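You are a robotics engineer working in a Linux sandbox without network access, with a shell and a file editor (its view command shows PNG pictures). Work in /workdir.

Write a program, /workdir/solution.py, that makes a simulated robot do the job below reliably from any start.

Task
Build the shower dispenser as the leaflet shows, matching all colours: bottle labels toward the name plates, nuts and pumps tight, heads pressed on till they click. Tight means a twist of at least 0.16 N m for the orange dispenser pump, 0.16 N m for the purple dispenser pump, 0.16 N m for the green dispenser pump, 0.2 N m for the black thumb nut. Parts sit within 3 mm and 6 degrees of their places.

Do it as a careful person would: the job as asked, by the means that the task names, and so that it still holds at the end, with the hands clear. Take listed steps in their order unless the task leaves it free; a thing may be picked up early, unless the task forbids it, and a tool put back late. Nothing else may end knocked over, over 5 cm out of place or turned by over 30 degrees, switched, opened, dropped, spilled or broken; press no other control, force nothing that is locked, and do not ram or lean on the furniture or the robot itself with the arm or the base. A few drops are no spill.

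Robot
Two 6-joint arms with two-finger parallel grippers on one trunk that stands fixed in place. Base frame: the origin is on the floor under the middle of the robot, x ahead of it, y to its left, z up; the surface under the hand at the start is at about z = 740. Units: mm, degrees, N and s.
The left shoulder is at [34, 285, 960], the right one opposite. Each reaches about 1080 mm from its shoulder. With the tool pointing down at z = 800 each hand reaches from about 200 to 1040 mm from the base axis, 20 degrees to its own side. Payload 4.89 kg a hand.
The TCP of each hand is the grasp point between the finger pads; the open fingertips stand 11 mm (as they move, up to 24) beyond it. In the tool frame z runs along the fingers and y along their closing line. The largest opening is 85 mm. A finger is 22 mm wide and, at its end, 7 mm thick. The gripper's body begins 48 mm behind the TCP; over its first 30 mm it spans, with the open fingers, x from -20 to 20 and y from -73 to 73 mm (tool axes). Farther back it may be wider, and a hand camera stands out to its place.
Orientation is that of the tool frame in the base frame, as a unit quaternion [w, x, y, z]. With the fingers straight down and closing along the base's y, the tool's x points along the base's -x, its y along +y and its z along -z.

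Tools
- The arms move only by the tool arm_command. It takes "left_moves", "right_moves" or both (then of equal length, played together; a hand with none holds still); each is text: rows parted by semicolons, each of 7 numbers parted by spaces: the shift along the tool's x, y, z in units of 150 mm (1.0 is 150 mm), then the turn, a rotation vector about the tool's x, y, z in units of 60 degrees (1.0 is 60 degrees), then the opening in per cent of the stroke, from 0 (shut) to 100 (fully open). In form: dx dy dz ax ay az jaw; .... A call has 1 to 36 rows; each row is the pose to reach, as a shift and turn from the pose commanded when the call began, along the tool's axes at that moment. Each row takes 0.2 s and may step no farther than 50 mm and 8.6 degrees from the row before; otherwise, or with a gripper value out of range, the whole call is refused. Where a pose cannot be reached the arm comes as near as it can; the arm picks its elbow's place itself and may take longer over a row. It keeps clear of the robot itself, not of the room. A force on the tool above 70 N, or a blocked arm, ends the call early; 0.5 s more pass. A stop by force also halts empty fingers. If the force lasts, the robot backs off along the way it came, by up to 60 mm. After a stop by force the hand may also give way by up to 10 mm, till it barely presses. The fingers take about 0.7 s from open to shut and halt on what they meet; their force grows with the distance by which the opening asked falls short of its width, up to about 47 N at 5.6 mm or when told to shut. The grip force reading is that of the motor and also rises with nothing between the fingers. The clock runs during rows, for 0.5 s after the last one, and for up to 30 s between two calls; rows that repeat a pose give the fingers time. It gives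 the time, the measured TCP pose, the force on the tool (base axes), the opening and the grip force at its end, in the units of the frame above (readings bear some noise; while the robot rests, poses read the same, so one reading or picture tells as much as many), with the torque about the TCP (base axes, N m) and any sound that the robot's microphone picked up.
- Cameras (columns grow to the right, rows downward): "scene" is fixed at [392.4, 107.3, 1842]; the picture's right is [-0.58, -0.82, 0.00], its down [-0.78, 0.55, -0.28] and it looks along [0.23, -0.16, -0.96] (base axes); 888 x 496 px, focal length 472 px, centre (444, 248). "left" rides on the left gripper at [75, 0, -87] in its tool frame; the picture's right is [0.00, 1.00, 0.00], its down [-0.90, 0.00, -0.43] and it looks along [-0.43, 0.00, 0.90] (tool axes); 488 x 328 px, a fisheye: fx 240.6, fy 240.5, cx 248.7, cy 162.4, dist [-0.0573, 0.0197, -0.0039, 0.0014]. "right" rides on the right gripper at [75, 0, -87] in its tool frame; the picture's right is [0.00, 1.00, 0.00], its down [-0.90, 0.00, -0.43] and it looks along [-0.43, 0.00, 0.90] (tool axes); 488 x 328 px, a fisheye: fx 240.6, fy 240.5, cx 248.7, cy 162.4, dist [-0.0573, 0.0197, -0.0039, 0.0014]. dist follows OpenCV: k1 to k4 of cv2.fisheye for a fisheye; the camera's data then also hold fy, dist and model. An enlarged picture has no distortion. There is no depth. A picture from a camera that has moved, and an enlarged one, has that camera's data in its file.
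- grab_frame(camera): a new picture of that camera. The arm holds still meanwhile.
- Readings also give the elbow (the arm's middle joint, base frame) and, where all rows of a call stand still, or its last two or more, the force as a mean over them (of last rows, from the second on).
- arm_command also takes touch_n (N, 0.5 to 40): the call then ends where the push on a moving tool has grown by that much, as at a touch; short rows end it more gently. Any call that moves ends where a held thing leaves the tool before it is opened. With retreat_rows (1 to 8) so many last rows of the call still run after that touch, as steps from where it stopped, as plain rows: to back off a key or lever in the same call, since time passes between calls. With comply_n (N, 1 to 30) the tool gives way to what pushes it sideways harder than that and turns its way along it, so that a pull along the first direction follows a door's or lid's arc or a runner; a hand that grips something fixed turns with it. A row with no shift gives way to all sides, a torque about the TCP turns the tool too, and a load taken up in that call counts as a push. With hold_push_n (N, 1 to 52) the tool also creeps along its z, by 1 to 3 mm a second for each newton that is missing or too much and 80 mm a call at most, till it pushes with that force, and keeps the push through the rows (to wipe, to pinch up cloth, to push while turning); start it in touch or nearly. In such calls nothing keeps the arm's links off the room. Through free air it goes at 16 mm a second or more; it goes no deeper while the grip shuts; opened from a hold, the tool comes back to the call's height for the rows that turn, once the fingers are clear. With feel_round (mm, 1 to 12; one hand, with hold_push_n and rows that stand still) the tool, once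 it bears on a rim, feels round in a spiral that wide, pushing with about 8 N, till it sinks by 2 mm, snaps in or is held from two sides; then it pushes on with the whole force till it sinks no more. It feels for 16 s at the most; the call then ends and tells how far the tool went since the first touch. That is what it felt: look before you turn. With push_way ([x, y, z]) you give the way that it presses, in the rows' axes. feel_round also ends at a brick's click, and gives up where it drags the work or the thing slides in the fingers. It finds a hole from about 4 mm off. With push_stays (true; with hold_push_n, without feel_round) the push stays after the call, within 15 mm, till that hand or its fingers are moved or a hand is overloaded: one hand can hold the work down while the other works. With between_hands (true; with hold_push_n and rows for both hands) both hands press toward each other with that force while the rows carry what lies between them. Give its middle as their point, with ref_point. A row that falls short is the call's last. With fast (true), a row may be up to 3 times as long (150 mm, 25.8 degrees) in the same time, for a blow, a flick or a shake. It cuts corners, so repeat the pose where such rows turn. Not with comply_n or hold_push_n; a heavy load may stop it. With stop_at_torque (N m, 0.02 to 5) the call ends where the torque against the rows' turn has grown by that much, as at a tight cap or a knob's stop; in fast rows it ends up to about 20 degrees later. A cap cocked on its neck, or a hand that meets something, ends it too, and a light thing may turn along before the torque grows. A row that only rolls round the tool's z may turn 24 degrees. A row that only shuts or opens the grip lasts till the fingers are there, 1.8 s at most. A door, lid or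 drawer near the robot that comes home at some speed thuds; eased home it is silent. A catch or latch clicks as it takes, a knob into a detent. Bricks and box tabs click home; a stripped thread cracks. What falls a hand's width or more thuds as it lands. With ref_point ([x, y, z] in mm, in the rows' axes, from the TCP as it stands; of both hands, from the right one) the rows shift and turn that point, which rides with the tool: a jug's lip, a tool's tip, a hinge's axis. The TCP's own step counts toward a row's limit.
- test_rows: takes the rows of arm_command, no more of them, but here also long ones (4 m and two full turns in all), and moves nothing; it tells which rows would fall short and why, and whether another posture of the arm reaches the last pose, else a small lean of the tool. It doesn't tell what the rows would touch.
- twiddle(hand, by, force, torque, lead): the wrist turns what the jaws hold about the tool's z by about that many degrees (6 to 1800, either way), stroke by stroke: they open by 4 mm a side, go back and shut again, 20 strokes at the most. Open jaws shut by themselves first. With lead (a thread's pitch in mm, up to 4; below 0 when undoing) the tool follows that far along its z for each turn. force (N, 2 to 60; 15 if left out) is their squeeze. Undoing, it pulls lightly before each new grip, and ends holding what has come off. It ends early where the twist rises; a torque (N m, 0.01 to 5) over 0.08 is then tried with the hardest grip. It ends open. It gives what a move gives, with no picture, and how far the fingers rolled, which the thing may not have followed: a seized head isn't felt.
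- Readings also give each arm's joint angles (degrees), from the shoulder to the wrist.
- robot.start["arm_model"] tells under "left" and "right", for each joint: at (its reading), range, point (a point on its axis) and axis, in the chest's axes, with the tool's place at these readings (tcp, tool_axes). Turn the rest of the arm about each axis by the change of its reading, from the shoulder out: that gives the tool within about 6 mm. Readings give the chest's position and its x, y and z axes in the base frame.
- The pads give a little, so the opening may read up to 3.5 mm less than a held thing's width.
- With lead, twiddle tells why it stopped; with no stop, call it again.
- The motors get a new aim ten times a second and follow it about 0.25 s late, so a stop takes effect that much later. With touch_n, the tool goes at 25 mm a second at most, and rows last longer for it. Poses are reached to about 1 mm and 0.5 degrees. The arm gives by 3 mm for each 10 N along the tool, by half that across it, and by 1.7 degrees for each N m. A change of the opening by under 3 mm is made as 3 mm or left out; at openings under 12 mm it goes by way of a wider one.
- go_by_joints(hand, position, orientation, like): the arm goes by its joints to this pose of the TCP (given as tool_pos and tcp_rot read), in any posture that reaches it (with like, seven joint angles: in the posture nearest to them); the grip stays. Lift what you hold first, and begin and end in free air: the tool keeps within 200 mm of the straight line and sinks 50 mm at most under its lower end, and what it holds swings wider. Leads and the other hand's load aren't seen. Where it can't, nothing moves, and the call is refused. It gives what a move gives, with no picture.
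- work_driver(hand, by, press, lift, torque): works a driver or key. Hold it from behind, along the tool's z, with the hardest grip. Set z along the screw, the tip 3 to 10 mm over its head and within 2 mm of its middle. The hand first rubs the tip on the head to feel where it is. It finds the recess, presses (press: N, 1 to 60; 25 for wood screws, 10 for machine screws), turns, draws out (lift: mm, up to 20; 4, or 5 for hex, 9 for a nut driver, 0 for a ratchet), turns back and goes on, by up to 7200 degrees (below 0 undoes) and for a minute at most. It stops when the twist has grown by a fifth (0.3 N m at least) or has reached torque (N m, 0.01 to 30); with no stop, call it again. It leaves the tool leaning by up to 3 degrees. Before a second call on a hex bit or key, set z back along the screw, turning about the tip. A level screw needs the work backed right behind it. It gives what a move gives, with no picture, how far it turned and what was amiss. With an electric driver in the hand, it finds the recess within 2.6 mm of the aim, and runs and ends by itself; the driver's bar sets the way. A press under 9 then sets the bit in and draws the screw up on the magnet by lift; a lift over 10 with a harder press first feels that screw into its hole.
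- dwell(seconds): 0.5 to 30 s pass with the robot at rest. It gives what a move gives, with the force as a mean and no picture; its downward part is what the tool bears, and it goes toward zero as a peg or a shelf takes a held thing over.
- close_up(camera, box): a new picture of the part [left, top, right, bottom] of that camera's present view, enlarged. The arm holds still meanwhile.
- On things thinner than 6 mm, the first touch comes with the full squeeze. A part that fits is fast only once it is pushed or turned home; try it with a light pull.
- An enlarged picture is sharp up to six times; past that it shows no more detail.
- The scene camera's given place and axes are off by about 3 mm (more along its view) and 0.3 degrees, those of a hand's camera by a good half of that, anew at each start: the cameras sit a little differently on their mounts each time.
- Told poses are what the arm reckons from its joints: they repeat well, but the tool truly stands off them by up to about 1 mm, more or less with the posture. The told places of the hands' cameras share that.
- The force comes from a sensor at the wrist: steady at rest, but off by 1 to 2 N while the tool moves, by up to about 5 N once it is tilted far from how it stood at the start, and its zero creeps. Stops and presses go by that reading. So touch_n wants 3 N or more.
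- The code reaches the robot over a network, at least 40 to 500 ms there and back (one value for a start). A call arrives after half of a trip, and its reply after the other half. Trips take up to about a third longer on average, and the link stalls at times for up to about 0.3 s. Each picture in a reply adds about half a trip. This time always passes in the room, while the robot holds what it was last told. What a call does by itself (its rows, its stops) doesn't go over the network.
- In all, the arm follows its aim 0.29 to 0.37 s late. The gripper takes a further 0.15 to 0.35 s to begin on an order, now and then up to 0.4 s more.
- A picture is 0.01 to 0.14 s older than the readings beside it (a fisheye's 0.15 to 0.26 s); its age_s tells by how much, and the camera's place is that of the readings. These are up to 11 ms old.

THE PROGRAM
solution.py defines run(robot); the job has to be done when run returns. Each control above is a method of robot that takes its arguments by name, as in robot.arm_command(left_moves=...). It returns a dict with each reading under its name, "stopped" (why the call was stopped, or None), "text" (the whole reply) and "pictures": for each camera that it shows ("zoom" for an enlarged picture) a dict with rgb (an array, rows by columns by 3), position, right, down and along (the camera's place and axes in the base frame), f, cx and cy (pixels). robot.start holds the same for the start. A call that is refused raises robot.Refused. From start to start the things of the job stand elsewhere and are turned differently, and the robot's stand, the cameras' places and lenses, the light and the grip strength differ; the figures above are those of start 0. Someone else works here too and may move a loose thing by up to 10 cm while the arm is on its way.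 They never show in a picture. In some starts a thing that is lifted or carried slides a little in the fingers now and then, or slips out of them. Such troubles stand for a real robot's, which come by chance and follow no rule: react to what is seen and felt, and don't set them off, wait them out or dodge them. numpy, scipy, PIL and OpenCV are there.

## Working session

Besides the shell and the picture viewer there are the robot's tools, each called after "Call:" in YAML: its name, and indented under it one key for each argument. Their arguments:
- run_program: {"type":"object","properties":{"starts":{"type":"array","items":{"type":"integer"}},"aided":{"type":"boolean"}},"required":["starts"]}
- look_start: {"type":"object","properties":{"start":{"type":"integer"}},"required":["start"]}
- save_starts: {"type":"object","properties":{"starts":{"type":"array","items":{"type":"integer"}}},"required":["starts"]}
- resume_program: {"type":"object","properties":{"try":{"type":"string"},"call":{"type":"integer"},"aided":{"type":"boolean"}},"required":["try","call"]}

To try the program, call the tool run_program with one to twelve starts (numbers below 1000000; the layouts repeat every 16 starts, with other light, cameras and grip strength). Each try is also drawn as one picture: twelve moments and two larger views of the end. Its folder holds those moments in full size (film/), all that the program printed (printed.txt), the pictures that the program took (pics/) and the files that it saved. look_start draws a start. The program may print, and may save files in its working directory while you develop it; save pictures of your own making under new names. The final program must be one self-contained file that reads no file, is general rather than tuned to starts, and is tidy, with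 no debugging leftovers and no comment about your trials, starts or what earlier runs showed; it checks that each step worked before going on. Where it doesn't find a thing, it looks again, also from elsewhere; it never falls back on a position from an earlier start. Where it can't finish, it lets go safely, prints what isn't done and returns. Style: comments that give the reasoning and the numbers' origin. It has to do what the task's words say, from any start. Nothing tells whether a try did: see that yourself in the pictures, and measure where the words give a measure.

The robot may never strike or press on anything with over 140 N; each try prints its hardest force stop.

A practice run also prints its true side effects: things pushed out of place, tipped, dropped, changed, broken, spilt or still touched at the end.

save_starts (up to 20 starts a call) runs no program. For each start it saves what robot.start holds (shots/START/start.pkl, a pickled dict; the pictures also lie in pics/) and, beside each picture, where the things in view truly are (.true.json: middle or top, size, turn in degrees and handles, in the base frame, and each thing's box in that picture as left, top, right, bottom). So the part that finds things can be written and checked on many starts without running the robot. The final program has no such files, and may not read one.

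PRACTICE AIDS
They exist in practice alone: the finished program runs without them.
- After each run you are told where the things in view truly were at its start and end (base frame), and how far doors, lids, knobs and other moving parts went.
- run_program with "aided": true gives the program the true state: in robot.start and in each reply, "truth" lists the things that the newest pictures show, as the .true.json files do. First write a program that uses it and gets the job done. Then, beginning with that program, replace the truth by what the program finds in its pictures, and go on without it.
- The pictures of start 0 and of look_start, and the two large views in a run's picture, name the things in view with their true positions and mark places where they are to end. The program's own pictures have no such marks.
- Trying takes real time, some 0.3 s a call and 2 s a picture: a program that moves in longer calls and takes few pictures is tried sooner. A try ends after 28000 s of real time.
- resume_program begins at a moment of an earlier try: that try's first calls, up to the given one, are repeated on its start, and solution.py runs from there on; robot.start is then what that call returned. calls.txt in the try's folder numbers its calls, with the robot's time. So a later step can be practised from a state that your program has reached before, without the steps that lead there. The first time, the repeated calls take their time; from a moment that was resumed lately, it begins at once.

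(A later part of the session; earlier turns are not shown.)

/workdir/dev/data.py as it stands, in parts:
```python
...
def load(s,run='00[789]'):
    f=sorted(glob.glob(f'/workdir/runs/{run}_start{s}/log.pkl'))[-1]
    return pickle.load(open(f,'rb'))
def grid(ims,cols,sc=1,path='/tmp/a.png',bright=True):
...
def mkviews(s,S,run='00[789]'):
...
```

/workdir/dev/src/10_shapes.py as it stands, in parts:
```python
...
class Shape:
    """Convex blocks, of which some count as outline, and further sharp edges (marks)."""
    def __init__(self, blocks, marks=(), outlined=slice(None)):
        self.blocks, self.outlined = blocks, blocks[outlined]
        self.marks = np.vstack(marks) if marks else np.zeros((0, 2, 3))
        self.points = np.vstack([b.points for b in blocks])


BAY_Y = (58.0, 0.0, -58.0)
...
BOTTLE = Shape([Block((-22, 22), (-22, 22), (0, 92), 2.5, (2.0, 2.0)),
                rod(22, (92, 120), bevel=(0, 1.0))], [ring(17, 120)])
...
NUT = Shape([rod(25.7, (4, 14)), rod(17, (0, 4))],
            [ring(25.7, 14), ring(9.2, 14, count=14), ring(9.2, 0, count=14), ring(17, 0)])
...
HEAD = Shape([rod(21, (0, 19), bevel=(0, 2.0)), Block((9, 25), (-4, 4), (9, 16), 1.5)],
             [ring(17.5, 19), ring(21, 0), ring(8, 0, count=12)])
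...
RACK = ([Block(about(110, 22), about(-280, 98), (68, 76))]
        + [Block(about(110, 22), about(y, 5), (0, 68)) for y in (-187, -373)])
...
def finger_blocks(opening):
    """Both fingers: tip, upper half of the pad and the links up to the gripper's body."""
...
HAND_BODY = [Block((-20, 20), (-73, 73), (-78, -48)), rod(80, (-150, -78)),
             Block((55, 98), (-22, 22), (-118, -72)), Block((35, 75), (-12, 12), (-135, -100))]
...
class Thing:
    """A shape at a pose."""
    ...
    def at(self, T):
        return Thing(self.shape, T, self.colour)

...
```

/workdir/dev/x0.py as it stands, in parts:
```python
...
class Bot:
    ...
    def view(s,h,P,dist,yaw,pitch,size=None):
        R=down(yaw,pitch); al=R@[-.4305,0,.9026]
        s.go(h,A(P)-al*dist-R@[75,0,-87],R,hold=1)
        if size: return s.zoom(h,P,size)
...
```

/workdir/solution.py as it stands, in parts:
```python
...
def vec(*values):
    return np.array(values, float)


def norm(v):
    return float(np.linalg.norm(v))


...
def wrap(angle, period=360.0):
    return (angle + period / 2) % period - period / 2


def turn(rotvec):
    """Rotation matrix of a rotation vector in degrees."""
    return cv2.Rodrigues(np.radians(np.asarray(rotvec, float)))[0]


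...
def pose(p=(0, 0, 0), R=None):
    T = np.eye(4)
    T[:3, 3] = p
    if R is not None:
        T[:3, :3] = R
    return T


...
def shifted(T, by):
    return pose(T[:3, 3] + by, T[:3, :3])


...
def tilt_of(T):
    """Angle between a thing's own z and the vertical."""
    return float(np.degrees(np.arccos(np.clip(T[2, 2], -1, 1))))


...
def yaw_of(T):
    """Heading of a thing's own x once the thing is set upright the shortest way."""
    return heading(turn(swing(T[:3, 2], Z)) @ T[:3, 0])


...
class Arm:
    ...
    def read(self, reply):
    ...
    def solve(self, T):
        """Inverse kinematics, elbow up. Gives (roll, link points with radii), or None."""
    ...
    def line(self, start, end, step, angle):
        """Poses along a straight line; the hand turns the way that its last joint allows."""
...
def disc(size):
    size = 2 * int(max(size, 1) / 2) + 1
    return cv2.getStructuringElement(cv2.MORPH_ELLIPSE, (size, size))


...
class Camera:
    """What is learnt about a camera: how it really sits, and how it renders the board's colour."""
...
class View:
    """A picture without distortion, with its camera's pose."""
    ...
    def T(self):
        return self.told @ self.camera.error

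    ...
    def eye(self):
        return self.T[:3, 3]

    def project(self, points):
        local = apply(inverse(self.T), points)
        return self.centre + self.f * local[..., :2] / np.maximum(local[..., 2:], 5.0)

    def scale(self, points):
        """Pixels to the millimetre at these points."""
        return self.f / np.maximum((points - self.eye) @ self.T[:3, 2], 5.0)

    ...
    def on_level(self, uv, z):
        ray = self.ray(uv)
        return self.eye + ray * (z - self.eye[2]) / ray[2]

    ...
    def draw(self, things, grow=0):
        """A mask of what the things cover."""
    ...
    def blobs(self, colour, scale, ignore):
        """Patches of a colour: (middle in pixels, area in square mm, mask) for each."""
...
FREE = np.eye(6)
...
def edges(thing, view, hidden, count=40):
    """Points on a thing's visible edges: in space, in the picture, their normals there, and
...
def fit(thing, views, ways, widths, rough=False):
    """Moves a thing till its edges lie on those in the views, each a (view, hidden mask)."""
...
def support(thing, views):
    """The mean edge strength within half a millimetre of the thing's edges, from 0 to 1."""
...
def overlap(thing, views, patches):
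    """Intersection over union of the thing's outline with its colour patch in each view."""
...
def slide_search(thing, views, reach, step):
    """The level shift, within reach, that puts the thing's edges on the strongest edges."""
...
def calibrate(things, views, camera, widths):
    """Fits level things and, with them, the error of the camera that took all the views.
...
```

```bash
cd /workdir/dev && cat data.py e5.py; cat /tmp/t.py; cat build.sh; ls ../runs ../shots/0 ../shots/0/pics
```

```text
import pickle,glob,numpy as np,cv2
def load(s,run='00[789]'):
    f=sorted(glob.glob(f'/workdir/runs/{run}_start{s}/log.pkl'))[-1]
    return pickle.load(open(f,'rb'))
def grid(ims,cols,sc=1,path='/tmp/a.png',bright=True):
    out=[]
    for im in ims:
        if bright: im=(np.clip(im/max(80,np.percentile(im,99.5)),0,1)**.75*255).astype('u1')
        out.append(cv2.resize(im,None,fx=sc,fy=sc,interpolation=cv2.INTER_AREA))
    h=max(i.shape[0] for i in out);w=max(i.shape[1] for i in out)
    M=np.zeros((h*((len(out)+cols-1)//cols),w*cols,3),'u1')
    for k,i in enumerate(out): M[k//cols*h:k//cols*h+i.shape[0],k%cols*w:k%cols*w+i.shape[1]]=i
    cv2.imwrite(path,M[...,::-1])
import sys; sys.path.insert(0,'/workdir')
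def true_thing(t,S):
    """Thing from a truth entry (upright things only have a full pose)"""
    n=t['name']; c=np.array(t['centre']); yaw=t['yaw']-90; col=n.split()[0]
    for k,blocks,mid in (('bottle',S.BOTTLE,(0,0,60)),('spacer',S.SPACER,(0,0,47.5)),('bar',S.BAR,(0,0,4)),('nut',S.NUT,(0,0,7)),('head',S.HEAD,(7.25,0,9.5)),('dispenser pump',S.PUMP,(0,0,-16)),('bracket',S.BRACKET,(0,0,60.5))):
        if k in n:
            if k in('bar','bracket'): yaw+=180
            T=S.upright(c,yaw); T=S.shifted(T,-T[:3,:3]@mid)
            return S.Thing(blocks,T,k.split()[-1],col)
def overlay(view,things,hidden=None):
    import solution as S
    im=(np.clip(view.rgb/max(80,np.percentile(view.rgb,99.5)),0,1)**.75*255).astype('u1').copy()
    h=np.zeros(view.light.shape,bool) if hidden is None else hidden
    im[h]=im[h]//2+np.array([60,0,0],'u1')
    for t in things:
        P,uv,n,o=S.edges(t,view,h)
        for p,q,oo in zip(uv,n,o):
            d=np.array([q[1],-q[0]])*2.5
            cv2.line(im,tuple(((p-d)*8).astype(int)),tuple(((p+d)*8).astype(int)),(255,0,0) if oo else (255,255,0),1,cv2.LINE_AA,3)
    return im
def mkviews(s,S,run='00[789]'):
    log,truth=load(s,run); cams={'left':S.Camera(),'right':S.Camera(),None:S.Camera()}
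    B=np.array([*[t for t in truth if 'board' in t['name']][0]['centre'][:2],749]); out=[]; done=set()
    for tag,side,T,aim,w,c,tr in log:
        hand=S.Thing(S.Shape(S.finger_blocks(w)+S.HAND_BODY[:1]),T) if side else None
        v=S.View(c,cams[side],hand); out.append((tag,side,v))
        if side not in done:
            m=v.draw([S.Thing(S.Shape([S.BOARD_PLATE]),S.pose(B))]); cams[side].tint=np.median(v.chroma[m],0); done.add(side)
    return out,truth,B,cams
import time
def run(robot):
    t0=time.time()
    arms={s:Arm(robot,s) for s in('left','right')}
    truth={}
    def note(r):
        for t in r.get('truth',[]): truth[(t['name'],round(t['centre'][0]/20),round(t['centre'][1]/20))]=t
    note(robot.start)
    n=[0]
    def shot(arm,pts,tag):
        r=robot.close_up(camera=arm.side,box=zoom_box(arm,pts)); note(r)
        log.append((tag,arm.side,arm.T.copy(),arm.aim.copy(),arm.width,r['pictures']['zoom'],r.get('truth')))
    log=[]
    def ball(p,r): return p+r*np.vstack([np.eye(3),-np.eye(3)])
    def park(a): a.go(at_height(a.aim,max(a.aim[2,3],1050)),tool_down((340,BY+380*a.sign,1100)),brisk=True)
    BY=[t for t in truth.values() if 'board' in t['name']][0]['centre'][1]
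    for a in arms.values(): park(a)
    r=robot.grab_frame(camera='scene'); note(r); log.append(('scene',None,None,None,None,r['pictures']['scene'],r.get('truth')))
    B=vec(*[t for t in truth.values() if 'board' in t['name']][0]['centre'][:2],749)
    for a in arms.values():
        s=a.sign
        for y in (380,150):
            a.go(tool_down((B[0]-10,B[1]+s*y,1100),0,(0,12,0)),brisk=True,rest=2)
            shot(a,np.array([B+[x,s*y+dy,0] for x in(-240,280) for dy in(-230,0,230)]),'survey')
        for yaw,dx,dy in ((0,-130,0),(90,-30,-40),(-90,-30,40),(0,-20,0)):
            a.go(tool_down((B[0]+dx,B[1]+dy,960),yaw),brisk=True,rest=2)
            shot(a,np.array([B+[x,y,z] for x,z in((-125,20),(85,0),(45,121)) for y in(-130,130)]),'calib')
        for t in list(truth.values()):
            nm=t['name']; c=vec(*t['centre'])
            if not any(k in nm for k in('bottle','nut','head')): continue
            if ('bottle' in nm or (c[1]>B[1] and 'nut' in nm))!=(s>0): continue
            for dx,dy in ((-60,110),(-10,-110)):
                try: a.go(tool_down((min(c[0]+dx,B[0]+170),np.clip(c[1]+dy,BY-490,BY+490),960 if 'bottle' in nm else 930)),brisk=True,rest=2)
                except Trouble as e: print(e); continue
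                shot(a,ball(c,95 if 'bottle' in nm else 45),nm)
        park(a)
    import pickle; pickle.dump((log,list(truth.values())),open('log.pkl','wb'))
    print(t0,time.time()-t0)
import sys,time; sys.path.insert(0,'/workdir/dev')
from data import *; import solution as S
from solution import *
np.set_printoptions(precision=2,suppress=True,linewidth=200)
ims=[]
for s in (0,5,8,9,13):
    V,truth,B,cams=mkviews(s,S)
    for side in('left','right'):
        vs=[(v,v.draw([v.hand],4)) for tag,sd,v in V if tag=='calib' and sd==side]
        t0=time.time()
        bar=Thing(BAR,pose(B+BAR_AT+[4,-3,0])); br=Thing(BRACKET,pose(B+BRACKET_AT+[4,-3,0]))
        bar,q=slide_search(bar,vs,12,1.5)
        bar,=calibrate([bar],vs,cams[side],(4,3,2,1.5))
        br=br.at(shifted(bar.T,BRACKET_AT-BAR_AT)); br,q2=slide_search(br,vs,3,.5)
        bar,br=calibrate([bar,br],vs,cams[side],(1.5,1.2,1,1,1))
        E=cams[side].error
        print(s,side,'bar',bar.T[:3,3]-B-BAR_AT,'%.2f'%yaw_of(bar.T),'br',br.T[:3,3]-B-BRACKET_AT,'%.2f'%yaw_of(br.T),'E',E[:3,3],turn_of(E[:3,:3]),'sup %.2f %.2f q %.2f %.2f t %.1f'%(support(bar,vs),support(br,vs),q,q2,time.time()-t0))
    if s in(0,): ims+=[overlay(v,[bar,br],h) for v,h in vs]
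grid(ims,2,1.5,bright=False)
#!/bin/bash
# build.sh [extra dev files]: the sources, then whatever overrides them for an experiment
cd /workdir/dev; cat src/*.py "$@" > ../solution.py; python3 -m py_compile ../solution.py && wc -l ../solution.py
../runs:
002_start0
003_start0
004_start0
005_start0
006_start0
007_start0
007_start13
007_start5
007_start9
008_start0
008_start13
008_start8
008_start9

../shots/0:
pics
start.pkl

../shots/0/pics:
000_left.json
000_left.png
000_left.true.json
000_right.json
000_right.png
000_right.true.json
000_scene.json
000_scene.png
000_scene.true.json
```

View /workdir/start0/pics/000_scene.png

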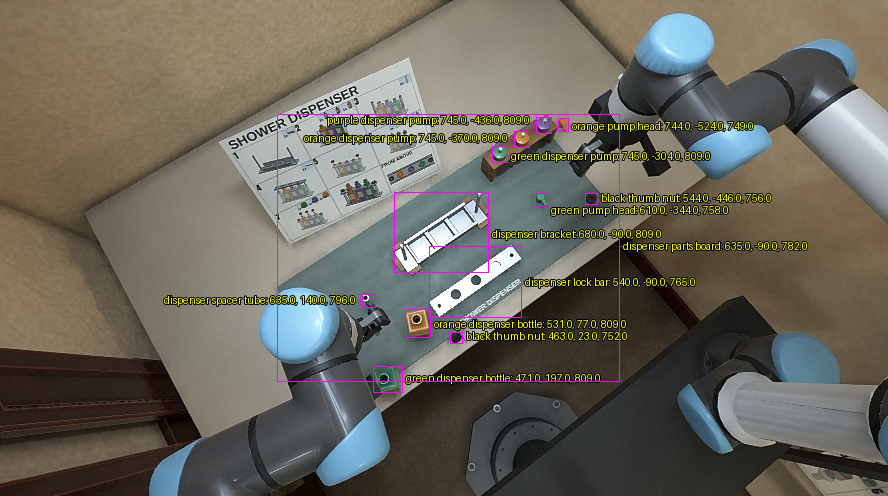

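```bash
cd /workdir/dev && cat > /tmp/t2.py <<'EOF'
import sys; sys.path.insert(0,'/workdir/dev')
import json,glob,numpy as np
for s in range(16):
    t=json.load(open(f'/workdir/shots/{s}/pics/000_scene.true.json'))
    if isinstance(t,dict): t=t.get('things',t)
    B=[x for x in t if 'board' in x['name']][0]['centre']
    out=[]
    for x in t:
        n=x['name']
        if any(k in n for k in('bottle','nut','head','leaf')):
            c=x['centre']
            out.append('%s%s(%d,%d,%d|%d%s)'%(n[0],n.split()[-1][0].upper(),c[0]-B[0],c[1]-B[1],c[2]-749,x['yaw'],(' t%d'%x['tilt']) if x.get('tilt',0)>3 else ''))
    print(s,B[:2],' '.join(out))
print(t[0])
EOF
python3 /tmp/t2.py
```

```text
0 [635.0, -90.0] oB(-104,167,60|67) pB(-34,381,60|132) gB(-164,287,60|-111) oH(109,-434,0|-120) gH(-25,-254,9|-95) bN(-172,113,3|31 t55) bN(-91,-356,7|134)
1 [635.0, -40.0] oB(-36,167,60|138) pB(-129,272,60|-9) gB(-82,343,60|-14) oH(59,-337,9|25) pH(-157,-273,9|-79) gH(109,-422,0|26) bN(54,350,7|-21) bN(-60,-315,7|167)
2 [585.0, -40.0] oB(147,183,60|47) pB(-101,299,60|28) gB(-31,375,60|-43) pH(-144,-332,9|172) gH(-43,-253,9|71) bN(33,350,7|-7) bN(-50,-346,7|111) dL(322,-44,124|-86)
3 [635.0, 60.0] oB(53,201,60|-11) pB(87,460,13|125 t90) gB(149,321,60|43) oH(-49,-339,9|139) pH(-161,-33,9|27) gH(22,-431,0|-136) bN(-127,334,7|82) bN(12,-246,7|-1)
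4 [685.0, -40.0] oB(-27,147,60|-95) pB(-45,364,60|-34) gB(113,330,60|-138) oH(-64,-249,9|-75) pH(43,-228,9|0) gH(54,-440,0|-54) bN(-178,111,-2|69) bN(-121,-312,7|-101)
5 [735.0, 10.0] oB(-106,186,60|-172) pB(-80,329,60|52) gB(56,271,60|116) oH(-31,-340,9|-90) pH(-169,-51,0|60) gH(-104,-246,9|140) bN(-180,272,3|-83 t90) bN(-82,-329,7|-81)
6 [635.0, -40.0] oB(143,161,60|-90) pB(60,465,13|27 t90) gB(-164,54,60|139) oH(44,-324,9|-135) pH(-148,-341,9|127) gH(-9,-432,0|162) bN(132,309,7|-28) bN(52,-245,7|-174)
7 [635.0, 10.0] oB(4,162,60|130) pB(74,365,60|-173) gB(-28,361,60|81) oH(-92,-322,9|-49) pH(-26,-225,9|-30) gH(5,-400,0|-114) bN(-149,102,7|-72) bN(-119,-251,7|79)
8 [585.0, 110.0] oB(110,195,60|-90) pB(58,318,60|-150) gB(-140,212,60|158) oH(47,-295,9|-25) pH(162,-244,9|90) gH(-115,-377,9|-8) bN(46,239,7|-46) bN(-37,-406,3|175 t90)
9 [585.0, -40.0] oB(-53,181,60|9) pB(232,352,13|42 t90) gB(-83,281,60|99) oH(3,-382,9|-111) pH(-181,-97,0|-111 t39) gH(-96,-256,9|37) bN(-151,204,7|9) bN(-103,-309,7|-117)
10 [735.0, -40.0] oB(59,162,60|66) pB(-117,344,60|164) gB(159,373,60|114) oH(-35,-367,9|9) pH(-157,-138,9|-106) gH(71,-405,0|-59) bN(78,270,7|115) bN(-87,-400,0|99 t17)
11 [635.0, 10.0] oB(50,203,60|106) pB(58,287,60|-165) gB(-87,336,60|139) oH(-77,-336,9|-159) pH(-147,-219,9|84) gH(82,-432,0|146) bN(-49,259,7|33) bN(-17,-364,7|-93)
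12 [735.0, -40.0] oB(-30,108,60|-19) pB(15,376,60|66) gB(104,360,60|-59) oH(39,-430,0|-172) pH(-152,-339,9|-81) gH(22,-317,9|101) bN(-117,224,7|-50) bN(65,-370,7|-174)
13 [735.0, -40.0] oB(145,172,60|35) pB(106,363,60|11) gB(-130,277,60|76) oH(110,-440,0|-47) pH(-153,-116,9|134) gH(44,-400,0|3 t90) bN(-69,334,7|-25) bN(-99,-330,7|-48)
14 [585.0, -40.0] oB(141,183,60|-80) pB(49,357,60|169) gB(240,319,13|117 t90) oH(30,-287,9|93) pH(-157,-225,9|160) gH(-22,-439,0|-57) bN(42,219,7|-10) bN(-96,-233,7|117)
15 [685.0, 60.0] oB(-63,183,60|65) pB(-66,373,60|103) gB(99,214,60|-175) oH(113,-400,0|-98) pH(-174,-4,0|48) gH(14,-346,9|-60) bN(-175,137,0|109 t18) bN(-58,-235,7|18)
{'name': 'orange dispenser bottle', 'centre': [622.0, 243.0, 809.0], 'size': [44.0, 44.0, 120.0], 'yaw': 65.0, 'tilt': 0, 'foot_top_z': [749.0, 869.0], 'box': [367, 314, 398, 350]}
```

```bash
cd /workdir/dev && ./build.sh && cat > /tmp/t3.py <<'EOF'
import sys,time; sys.path.insert(0,'/workdir/dev')
from data import *; import solution as S
from solution import *
ims=[]
for s in map(int,sys.argv[1:]):
    V,truth,B,cams=mkviews(s,S)
    for tag,side,v in V:
        if tag!='survey': continue
        sc=float(v.scale(B[None])[0]) 
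        sc=v.f/(v.eye[2]-749)
        im=(np.clip(v.rgb/max(80,np.percentile(v.rgb,99.5)),0,1)**.75*255).astype('u1').copy()
        for col,c in (('orange',(255,128,0)),('purple',(255,0,255)),('green',(0,255,0)),('black',(255,0,0))):
            for mid,area,m in v.blobs(col,sc,v.draw([v.hand],4)):
                cs,_=cv2.findContours(m.astype('u1'),cv2.RETR_EXTERNAL,cv2.CHAIN_APPROX_NONE)
                cv2.drawContours(im,cs,-1,c,1)
        ims.append(im)
print(sc,v.f,v.size)
grid(ims,4,1,bright=False)
EOF
python3 /tmp/t3.py 0 8
```

```text
773 ../solution.py
0.8575851393188854 1431.6 [488. 488.]
```

View /tmp/a.png

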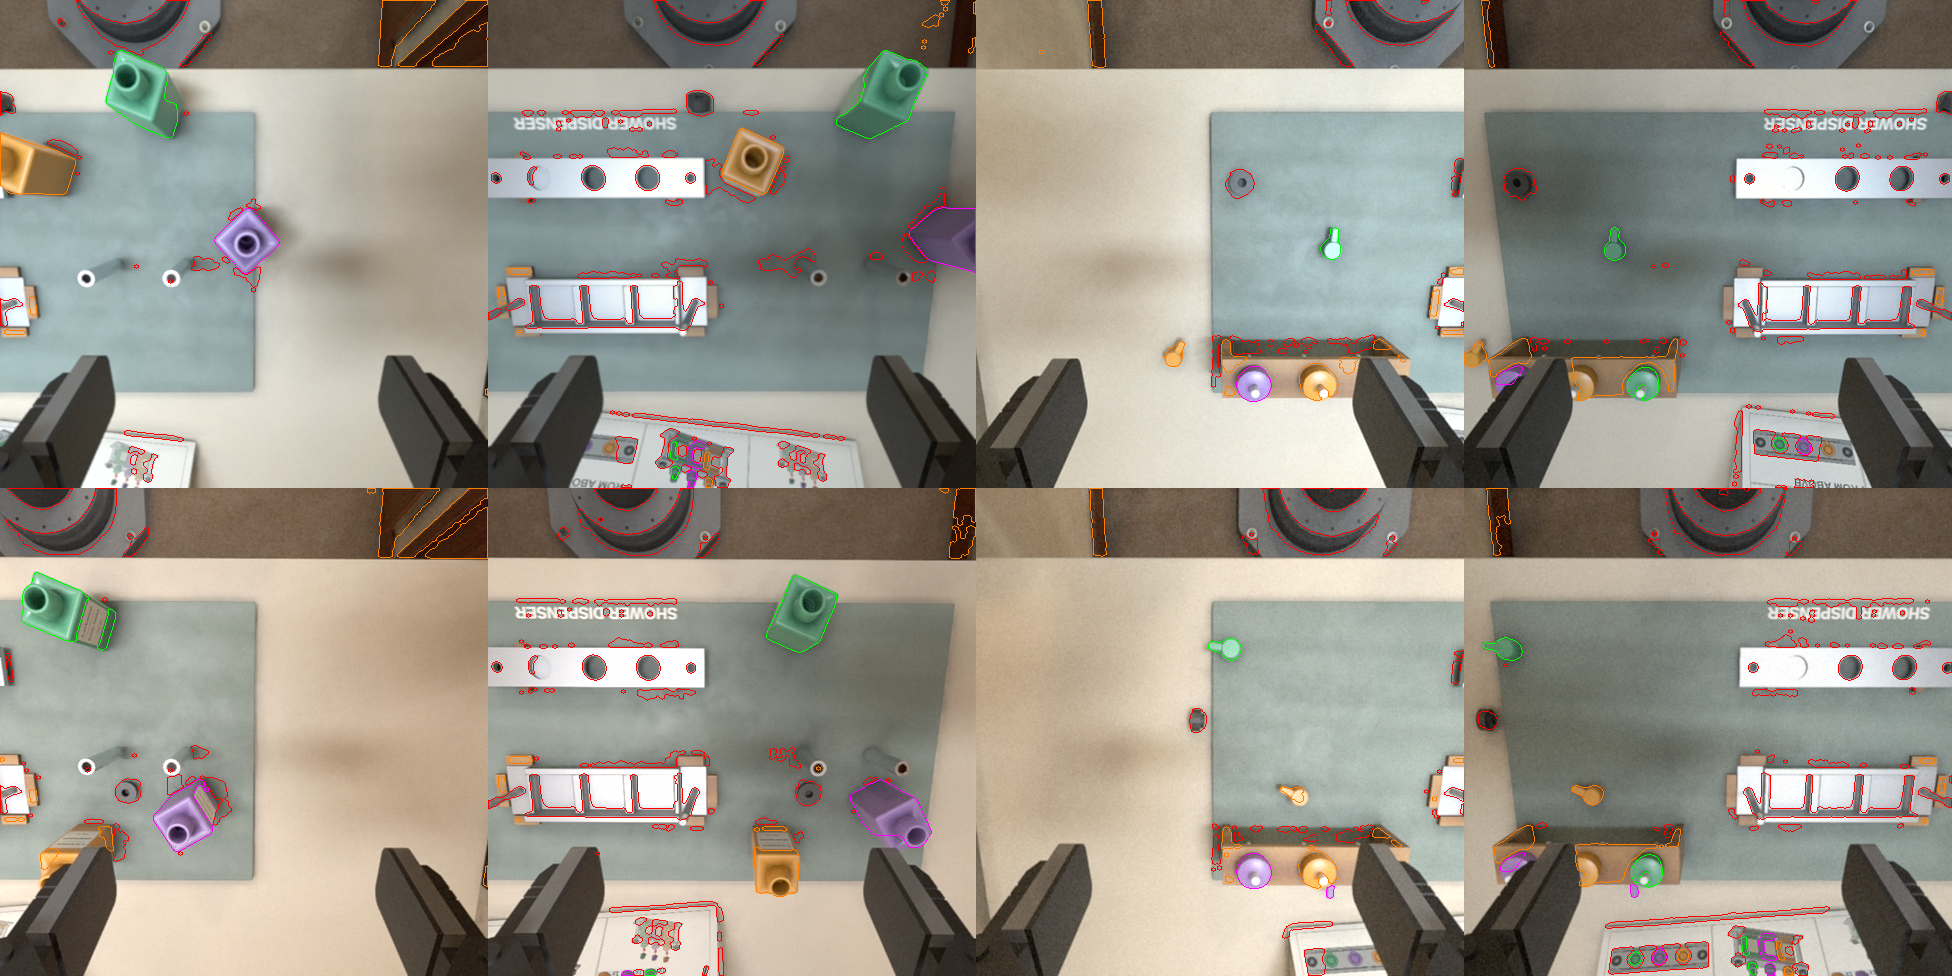

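```bash
cd /workdir/dev && cat > /tmp/t4.py <<'EOF'
import sys,time; sys.path.insert(0,'/workdir/dev')
from data import *; import solution as S
from solution import *
ims=[]
kind=sys.argv[1]
for s in map(int,sys.argv[2:]):
    V,truth,B,cams=mkviews(s,S)
    for tag,side,v in V:
        if kind not in tag: continue
        sc=v.f/(v.eye[2]-770)*v.T[2,2]**-1*-1
        im=(np.clip(v.rgb/max(80,np.percentile(v.rgb,99.5)),0,1)**.75*255).astype('u1').copy()
        col=tag.split()[0]
        for mid,area,m in v.blobs(col,sc,v.draw([v.hand],4)):
                cs,_=cv2.findContours(m.astype('u1'),cv2.RETR_EXTERNAL,cv2.CHAIN_APPROX_NONE)
                cv2.drawContours(im,cs,-1,(255,0,0),1)
        ims.append(im)
grid(ims,6,.6,bright=False)
EOF
python3 /tmp/t4.py nut 0 5 8 9 13; cp /tmp/a.png /tmp/b.png;  python3 /tmp/t4.py head 0 5 8 9 13
```

```text
(no output)
```

View /tmp/b.png

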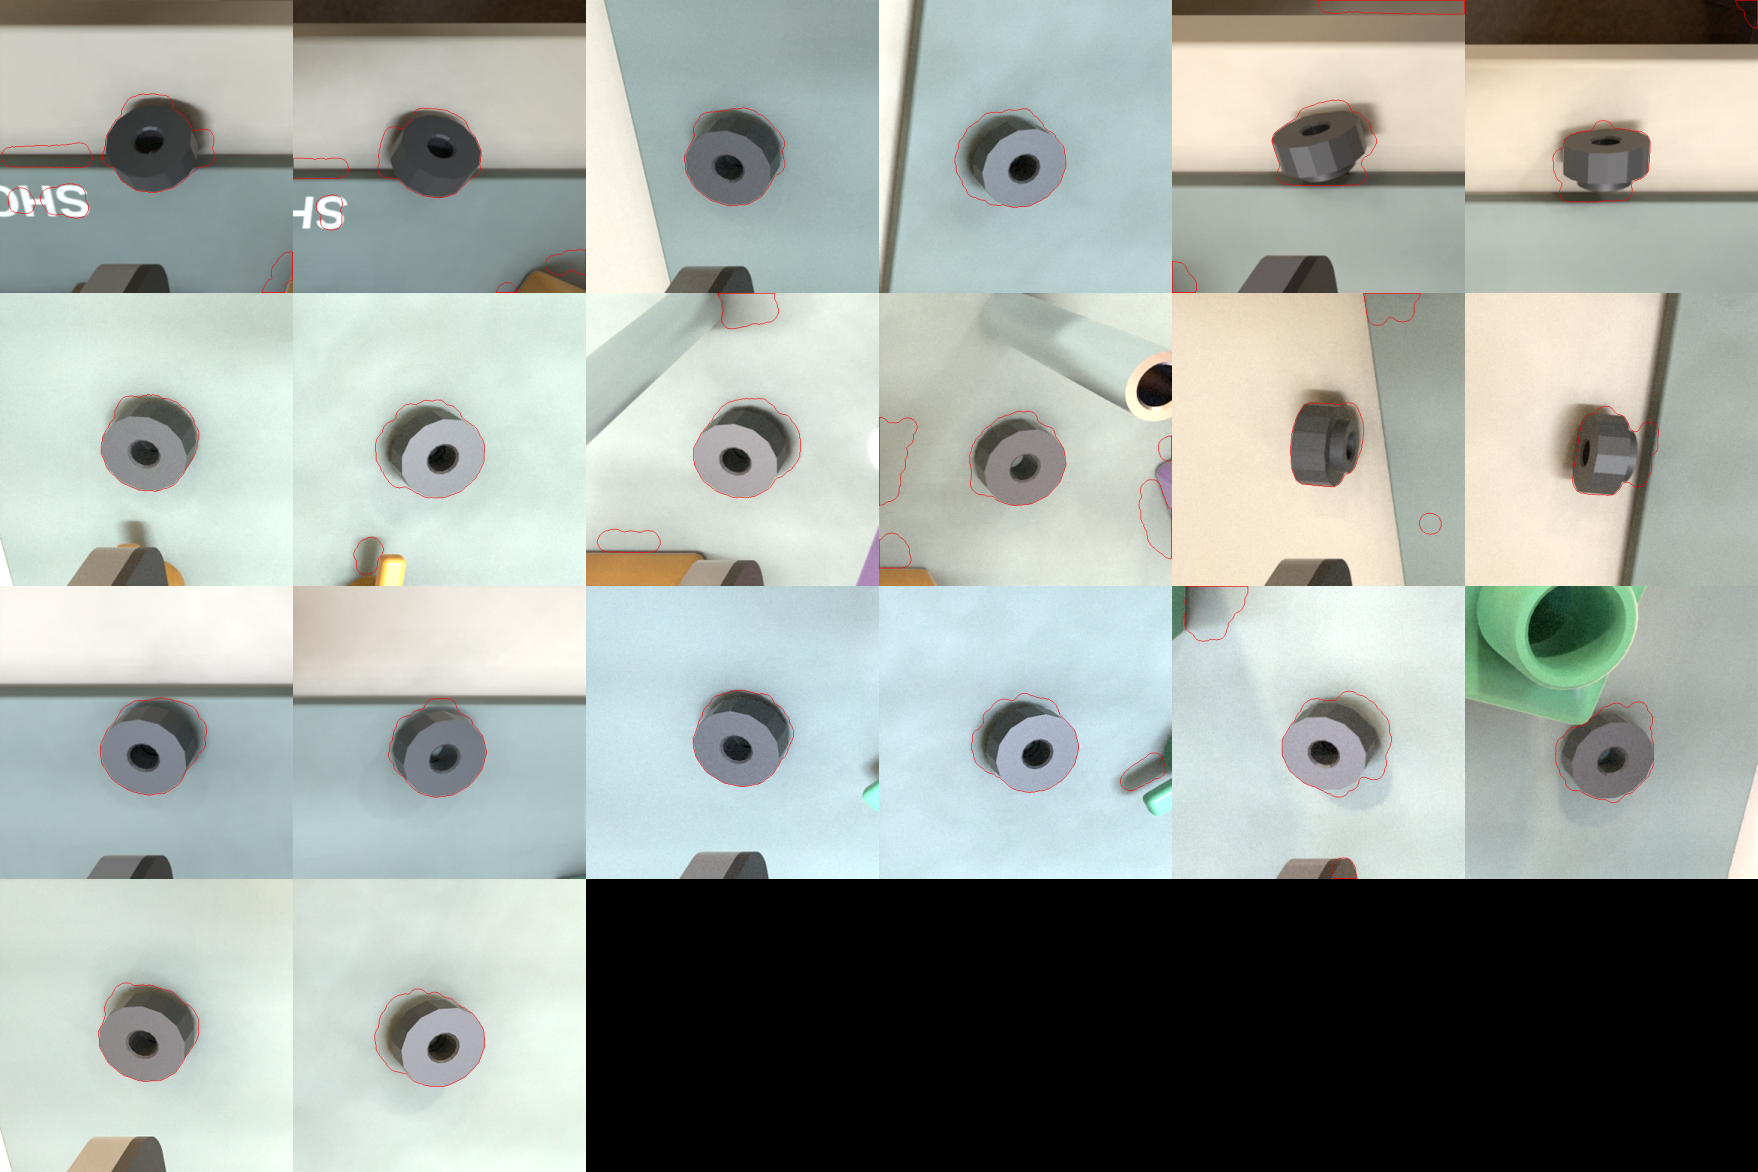

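View /tmp/a.png

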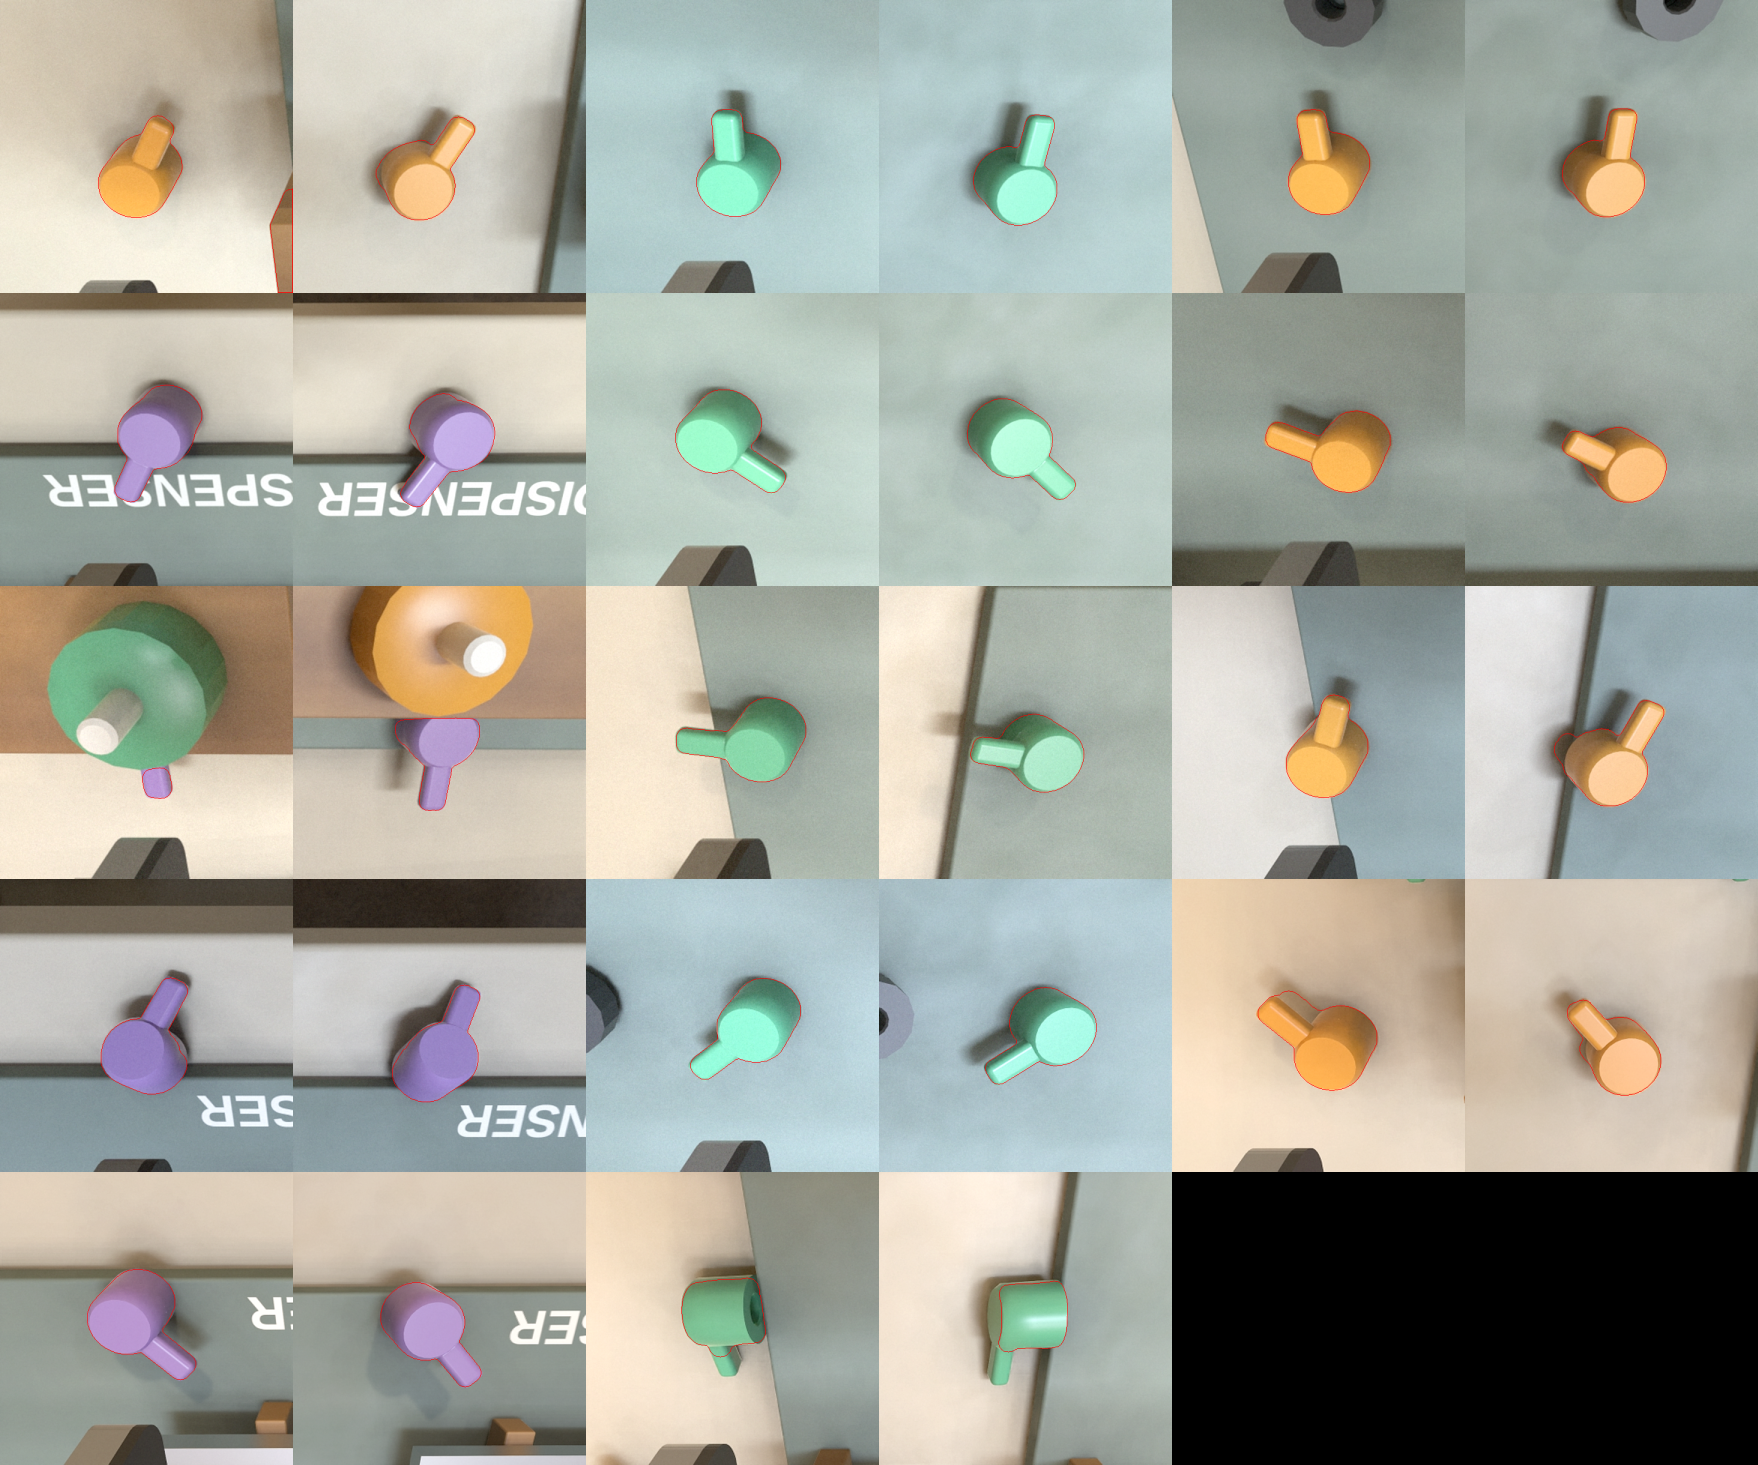

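```bash
cd /workdir/dev && cat > src/40_recognise.py <<'EOF'
# ---------------------------------------------------------------------------------------------
# Telling how a part lies
# ---------------------------------------------------------------------------------------------

def attitudes(shape):
    """A spread of the ways in which a part can stand, lean or lie."""
    spins = range(0, 360, 45) if shape is HEAD else (0,)
    if shape is BOTTLE:
        standing = [turn(a * Z) for a in range(0, 90, 15)]
    else:
        standing = [turn(a * Z) @ turn(tilt * Y) for a in spins for tilt in (0, 180)]
    tilts = {NUT: (25, 55, 90, 130), HEAD: (45, 90)}.get(shape, (90,))
    step = 45 if shape in (NUT, HEAD) else 15
    return standing + [turn(a * Z) @ turn(tilt * Y) @ turn(spin * Z)
                       for a in range(0, 360, step) for tilt in tilts for spin in spins]


def crossing(views, pixels):
    """The point nearest to the rays through these pixels."""
    across = [np.eye(3) - np.outer(ray, ray) for ray in map(View.ray, views, pixels)]
    return np.linalg.solve(sum(across), sum(a @ view.eye for a, view in zip(across, views)))


def patch_near(view, hidden, colour, point, size):
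    """The patch of a colour at a point, with the pieces that a label or a gleam has cut off."""
    scale, uv = float(view.scale(point)), view.project(point)
    blobs = [b for b in view.blobs(colour, scale, hidden) if norm(b[0] - uv) < size * scale]
    if not blobs:
        return None
    main = max(blobs, key=lambda b: b[1] / (1 + (norm(b[0] - uv) / (0.5 * size * scale)) ** 2))[2]
    near = cv2.dilate(main.astype(np.uint8), disc(6 * scale)) > 0
    return np.any([mask for _, _, mask in blobs if (mask & near).any()], axis=0)


def recognise(shape, colour, views, near):
    """The pose of a part near a point, from two or more views, and how well it fits (0 to 1)."""
    size = np.ptp(shape.points, axis=0).max()
    patches = [patch_near(view, hidden, colour, near, size) for view, hidden in views]
    if any(patch is None for patch in patches):
        return None, 0.0
    middle = crossing([v for v, _ in views], [np.argwhere(p).mean(0)[::-1] for p in patches])
    guesses = [Thing(shape, pose(middle - R @ shape.bulk, R), colour) for R in attitudes(shape)]
    guesses.sort(key=lambda guess: -overlap(guess, views, patches))
    wide = 0.1 * size + 2
    results = []
    for guess in guesses[:16]:
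        guess = fit(guess, views, FREE, (wide, wide, 0.7 * wide, 0.5 * wide), rough=True)
        guess = fit(guess, views, FREE, (3, 3, 2, 2, 1.5, 1.2, 1, 1))
        results.append((guess, overlap(guess, views, patches), support(guess, views)))
    return results
EOF
python3 - <<'EOF'
import re
p='/workdir/dev/src/10_shapes.py'; s=open(p).read()
s=s.replace("""        self.points = np.vstack([b.points for b in blocks])
""","""        self.points = np.vstack([b.points for b in blocks])
        self.bulk = np.average([b.centre for b in blocks], 0, [b.half.prod() for b in blocks])
""")
open(p,'w').write(s)
EOF
cat > data.py <<'EOF'
import pickle,glob,numpy as np,cv2
def load(s,run='00[789]'):
    f=sorted(glob.glob(f'/workdir/runs/{run}_start{s}/log.pkl'))[-1]
    return pickle.load(open(f,'rb'))
def grid(ims,cols,sc=1,path='/tmp/a.png',bright=True):
    out=[]
    for im in ims:
        if bright: im=(np.clip(im/max(80,np.percentile(im,99.5)),0,1)**.75*255).astype('u1')
        out.append(cv2.resize(im,None,fx=sc,fy=sc,interpolation=cv2.INTER_AREA))
    h=max(i.shape[0] for i in out);w=max(i.shape[1] for i in out)
    M=np.zeros((h*((len(out)+cols-1)//cols),w*cols,3),'u1')
    for k,i in enumerate(out): M[k//cols*h:k//cols*h+i.shape[0],k%cols*w:k%cols*w+i.shape[1]]=i
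    cv2.imwrite(path,M[...,::-1])
import sys; sys.path.insert(0,'/workdir')
def shape_of(n,S):
    for k,sh in (('bottle',S.BOTTLE),('spacer',S.SPACER),('bar',S.BAR),('nut',S.NUT),('head',S.HEAD),('dispenser pump',S.PUMP),('bracket',S.BRACKET)):
        if k in n: return sh
def box_centre(t):
    p=t.shape.points; return t.T[:3,:3]@((p.min(0)+p.max(0))/2)+t.T[:3,3]
def overlay(view,things,hidden=None):
    import solution as S
    im=(np.clip(view.rgb/max(80,np.percentile(view.rgb,99.5)),0,1)**.75*255).astype('u1').copy()
    h=np.zeros(view.light.shape,bool) if hidden is None else hidden
    im[h]=im[h]//2+np.array([60,0,0],'u1')
    for t in things:
        P,uv,n,o=S.edges(t,view,h)
        for p,q,oo in zip(uv,n,o):
            d=np.array([q[1],-q[0]])*2.5
            cv2.line(im,tuple(((p-d)*8).astype(int)),tuple(((p+d)*8).astype(int)),(255,0,0) if oo else (0,0,255),1,cv2.LINE_AA,3)
    return im
def mkviews(s,S,run='00[789]',cal=True):
    log,truth=load(s,run); cams={'left':S.Camera(),'right':S.Camera(),None:S.Camera()}
    B=np.array([*[t for t in truth if 'board' in t['name']][0]['centre'][:2],749]); out=[]; done=set()
    for tag,side,T,aim,w,c,tr in log:
        hand=S.Thing(S.Shape(S.finger_blocks(w)+S.HAND_BODY[:1]),T) if side else None
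        v=S.View(c,cams[side],hand); out.append((tag,side,v)); v.truth=tr
        if side not in done:
            m=v.draw([S.Thing(S.Shape([S.BOARD_PLATE]),S.pose(B))]); cams[side].tint=np.median(v.chroma[m],0); done.add(side)
    for side in ('left','right') if cal else ():
        vs=[(v,v.draw([v.hand],4)) for tag,sd,v in out if tag=='calib' and sd==side]
        bar=S.Thing(S.BAR,S.pose(B+S.BAR_AT)); br=S.Thing(S.BRACKET,S.pose(B+S.BRACKET_AT))
        bar,=S.calibrate([bar],vs,cams[side],(4,3,2,1.5))
        br=br.at(S.shifted(bar.T,S.BRACKET_AT-S.BAR_AT)); br,q2=S.slide_search(br,vs,3,.5)
        S.calibrate([bar,br],vs,cams[side],(1.5,1.2,1,1,1))
    return out,truth,B,cams
EOF
cat > /tmp/t5.py <<'EOF'
import sys,time; sys.path.insert(0,'/workdir/dev')
from data import *; import solution as S
from solution import *
np.set_printoptions(precision=1,suppress=True,linewidth=200)
ims=[]
kind=sys.argv[1]
for s in map(int,sys.argv[2:]):
    V,truth,B,cams=mkviews(s,S)
    L=[(tag,v) for tag,side,v in V if kind in tag]
    rack=Thing(Shape(RACK),pose(B))
    for (tag,a),(_,b) in zip(L[::2],L[1::2]):
        c=a.on_level(a.size/2,760)
        t=min([t for t in a.truth if t['name']==tag],key=lambda t:norm(t['centre']-c))
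        vs=[(v,v.draw([v.hand,rack],4)) for v in(a,b)]
        t0=time.time()
        R=recognise(shape_of(tag,S),tag.split()[0],vs,vec(*t['centre'])+[5,-5,0])
        if R[0] is None: print(s,tag,'none'); continue
        R.sort(key=lambda r:-(r[1]*.5+r[2]))
        g,o,q=R[0]
        alt=[r for r in R if r[0].T[:3,2]@g.T[:3,2]<.95]
        print(s,tag[:1],box_centre(g)-t['centre'],'tilt %.1f/%d yaw %.1f'%(tilt_of(g.T),t['tilt'],wrap(yaw_of(g.T)+90-t['yaw'],90 if kind=='bottle' else 360)),'iou %.2f sup %.2f'%(o,q),'alt',['%.2f %.2f t%d'%(r[1],r[2],tilt_of(r[0].T)) for r in alt[:2]],'%.1fs'%(time.time()-t0))
        ims+=[overlay(v,[g],h)[94:394,94:394] if kind!='bottle' else overlay(v,[g],h) for v,h in vs]
grid(ims,6,1 if kind!='bottle' else .62,bright=False)
EOF
./build.sh; python3 /tmp/t5.py nut 0 5 8 9 13
```

```text
824 ../solution.py
0 b [-0.4 -0.1 -2.1] tilt 54.4/55 yaw -169.8 iou 0.85 sup 0.66 alt ['0.84 0.57 t16', '0.84 0.56 t18'] 0.5s
0 b [ 0.6 -0.1 -1.5] tilt 0.5/0 yaw 149.7 iou 0.80 sup 0.64 alt ['0.79 0.47 t25', '0.79 0.44 t133'] 0.5s
5 b [ 2.1 -0.1 -1.5] tilt 76.2/90 yaw -16.8 iou 0.80 sup 0.47 alt ['0.78 0.46 t167', '0.79 0.44 t151'] 0.6s
5 b [-0.1  0.4 -0. ] tilt 0.4/0 yaw -168.5 iou 0.83 sup 0.65 alt ['0.81 0.47 t34', '0.82 0.45 t46'] 0.6s
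8 b [ 0.4  0.8 -2.8] tilt 0.4/0 yaw 11.5 iou 0.82 sup 0.67 alt ['0.81 0.51 t24', '0.80 0.50 t31'] 0.5s
8 b [-3.9  2.5  4.4] tilt 89.3/90 yaw -176.2 iou 0.69 sup 0.56 alt ['0.73 0.51 t55', '0.73 0.51 t52'] 0.5s
9 b [ 0.1  0.1 -1.5] tilt 0.3/0 yaw -29.6 iou 0.84 sup 0.65 alt ['0.83 0.41 t140', '0.83 0.40 t139'] 0.5s
9 b [-0.7  0.4 -0.5] tilt 0.3/0 yaw -97.2 iou 0.84 sup 0.68 alt ['0.82 0.51 t38', '0.83 0.50 t40'] 0.5s
13 b [ 0.2 -0.1 -2.1] tilt 0.4/0 yaw -37.4 iou 0.79 sup 0.65 alt ['0.79 0.50 t43', '0.79 0.50 t39'] 0.5s
13 b [ 0.3 -0.4  2. ] tilt 0.9/0 yaw -17.1 iou 0.82 sup 0.69 alt ['0.81 0.42 t134', '0.81 0.42 t136'] 0.5s
```

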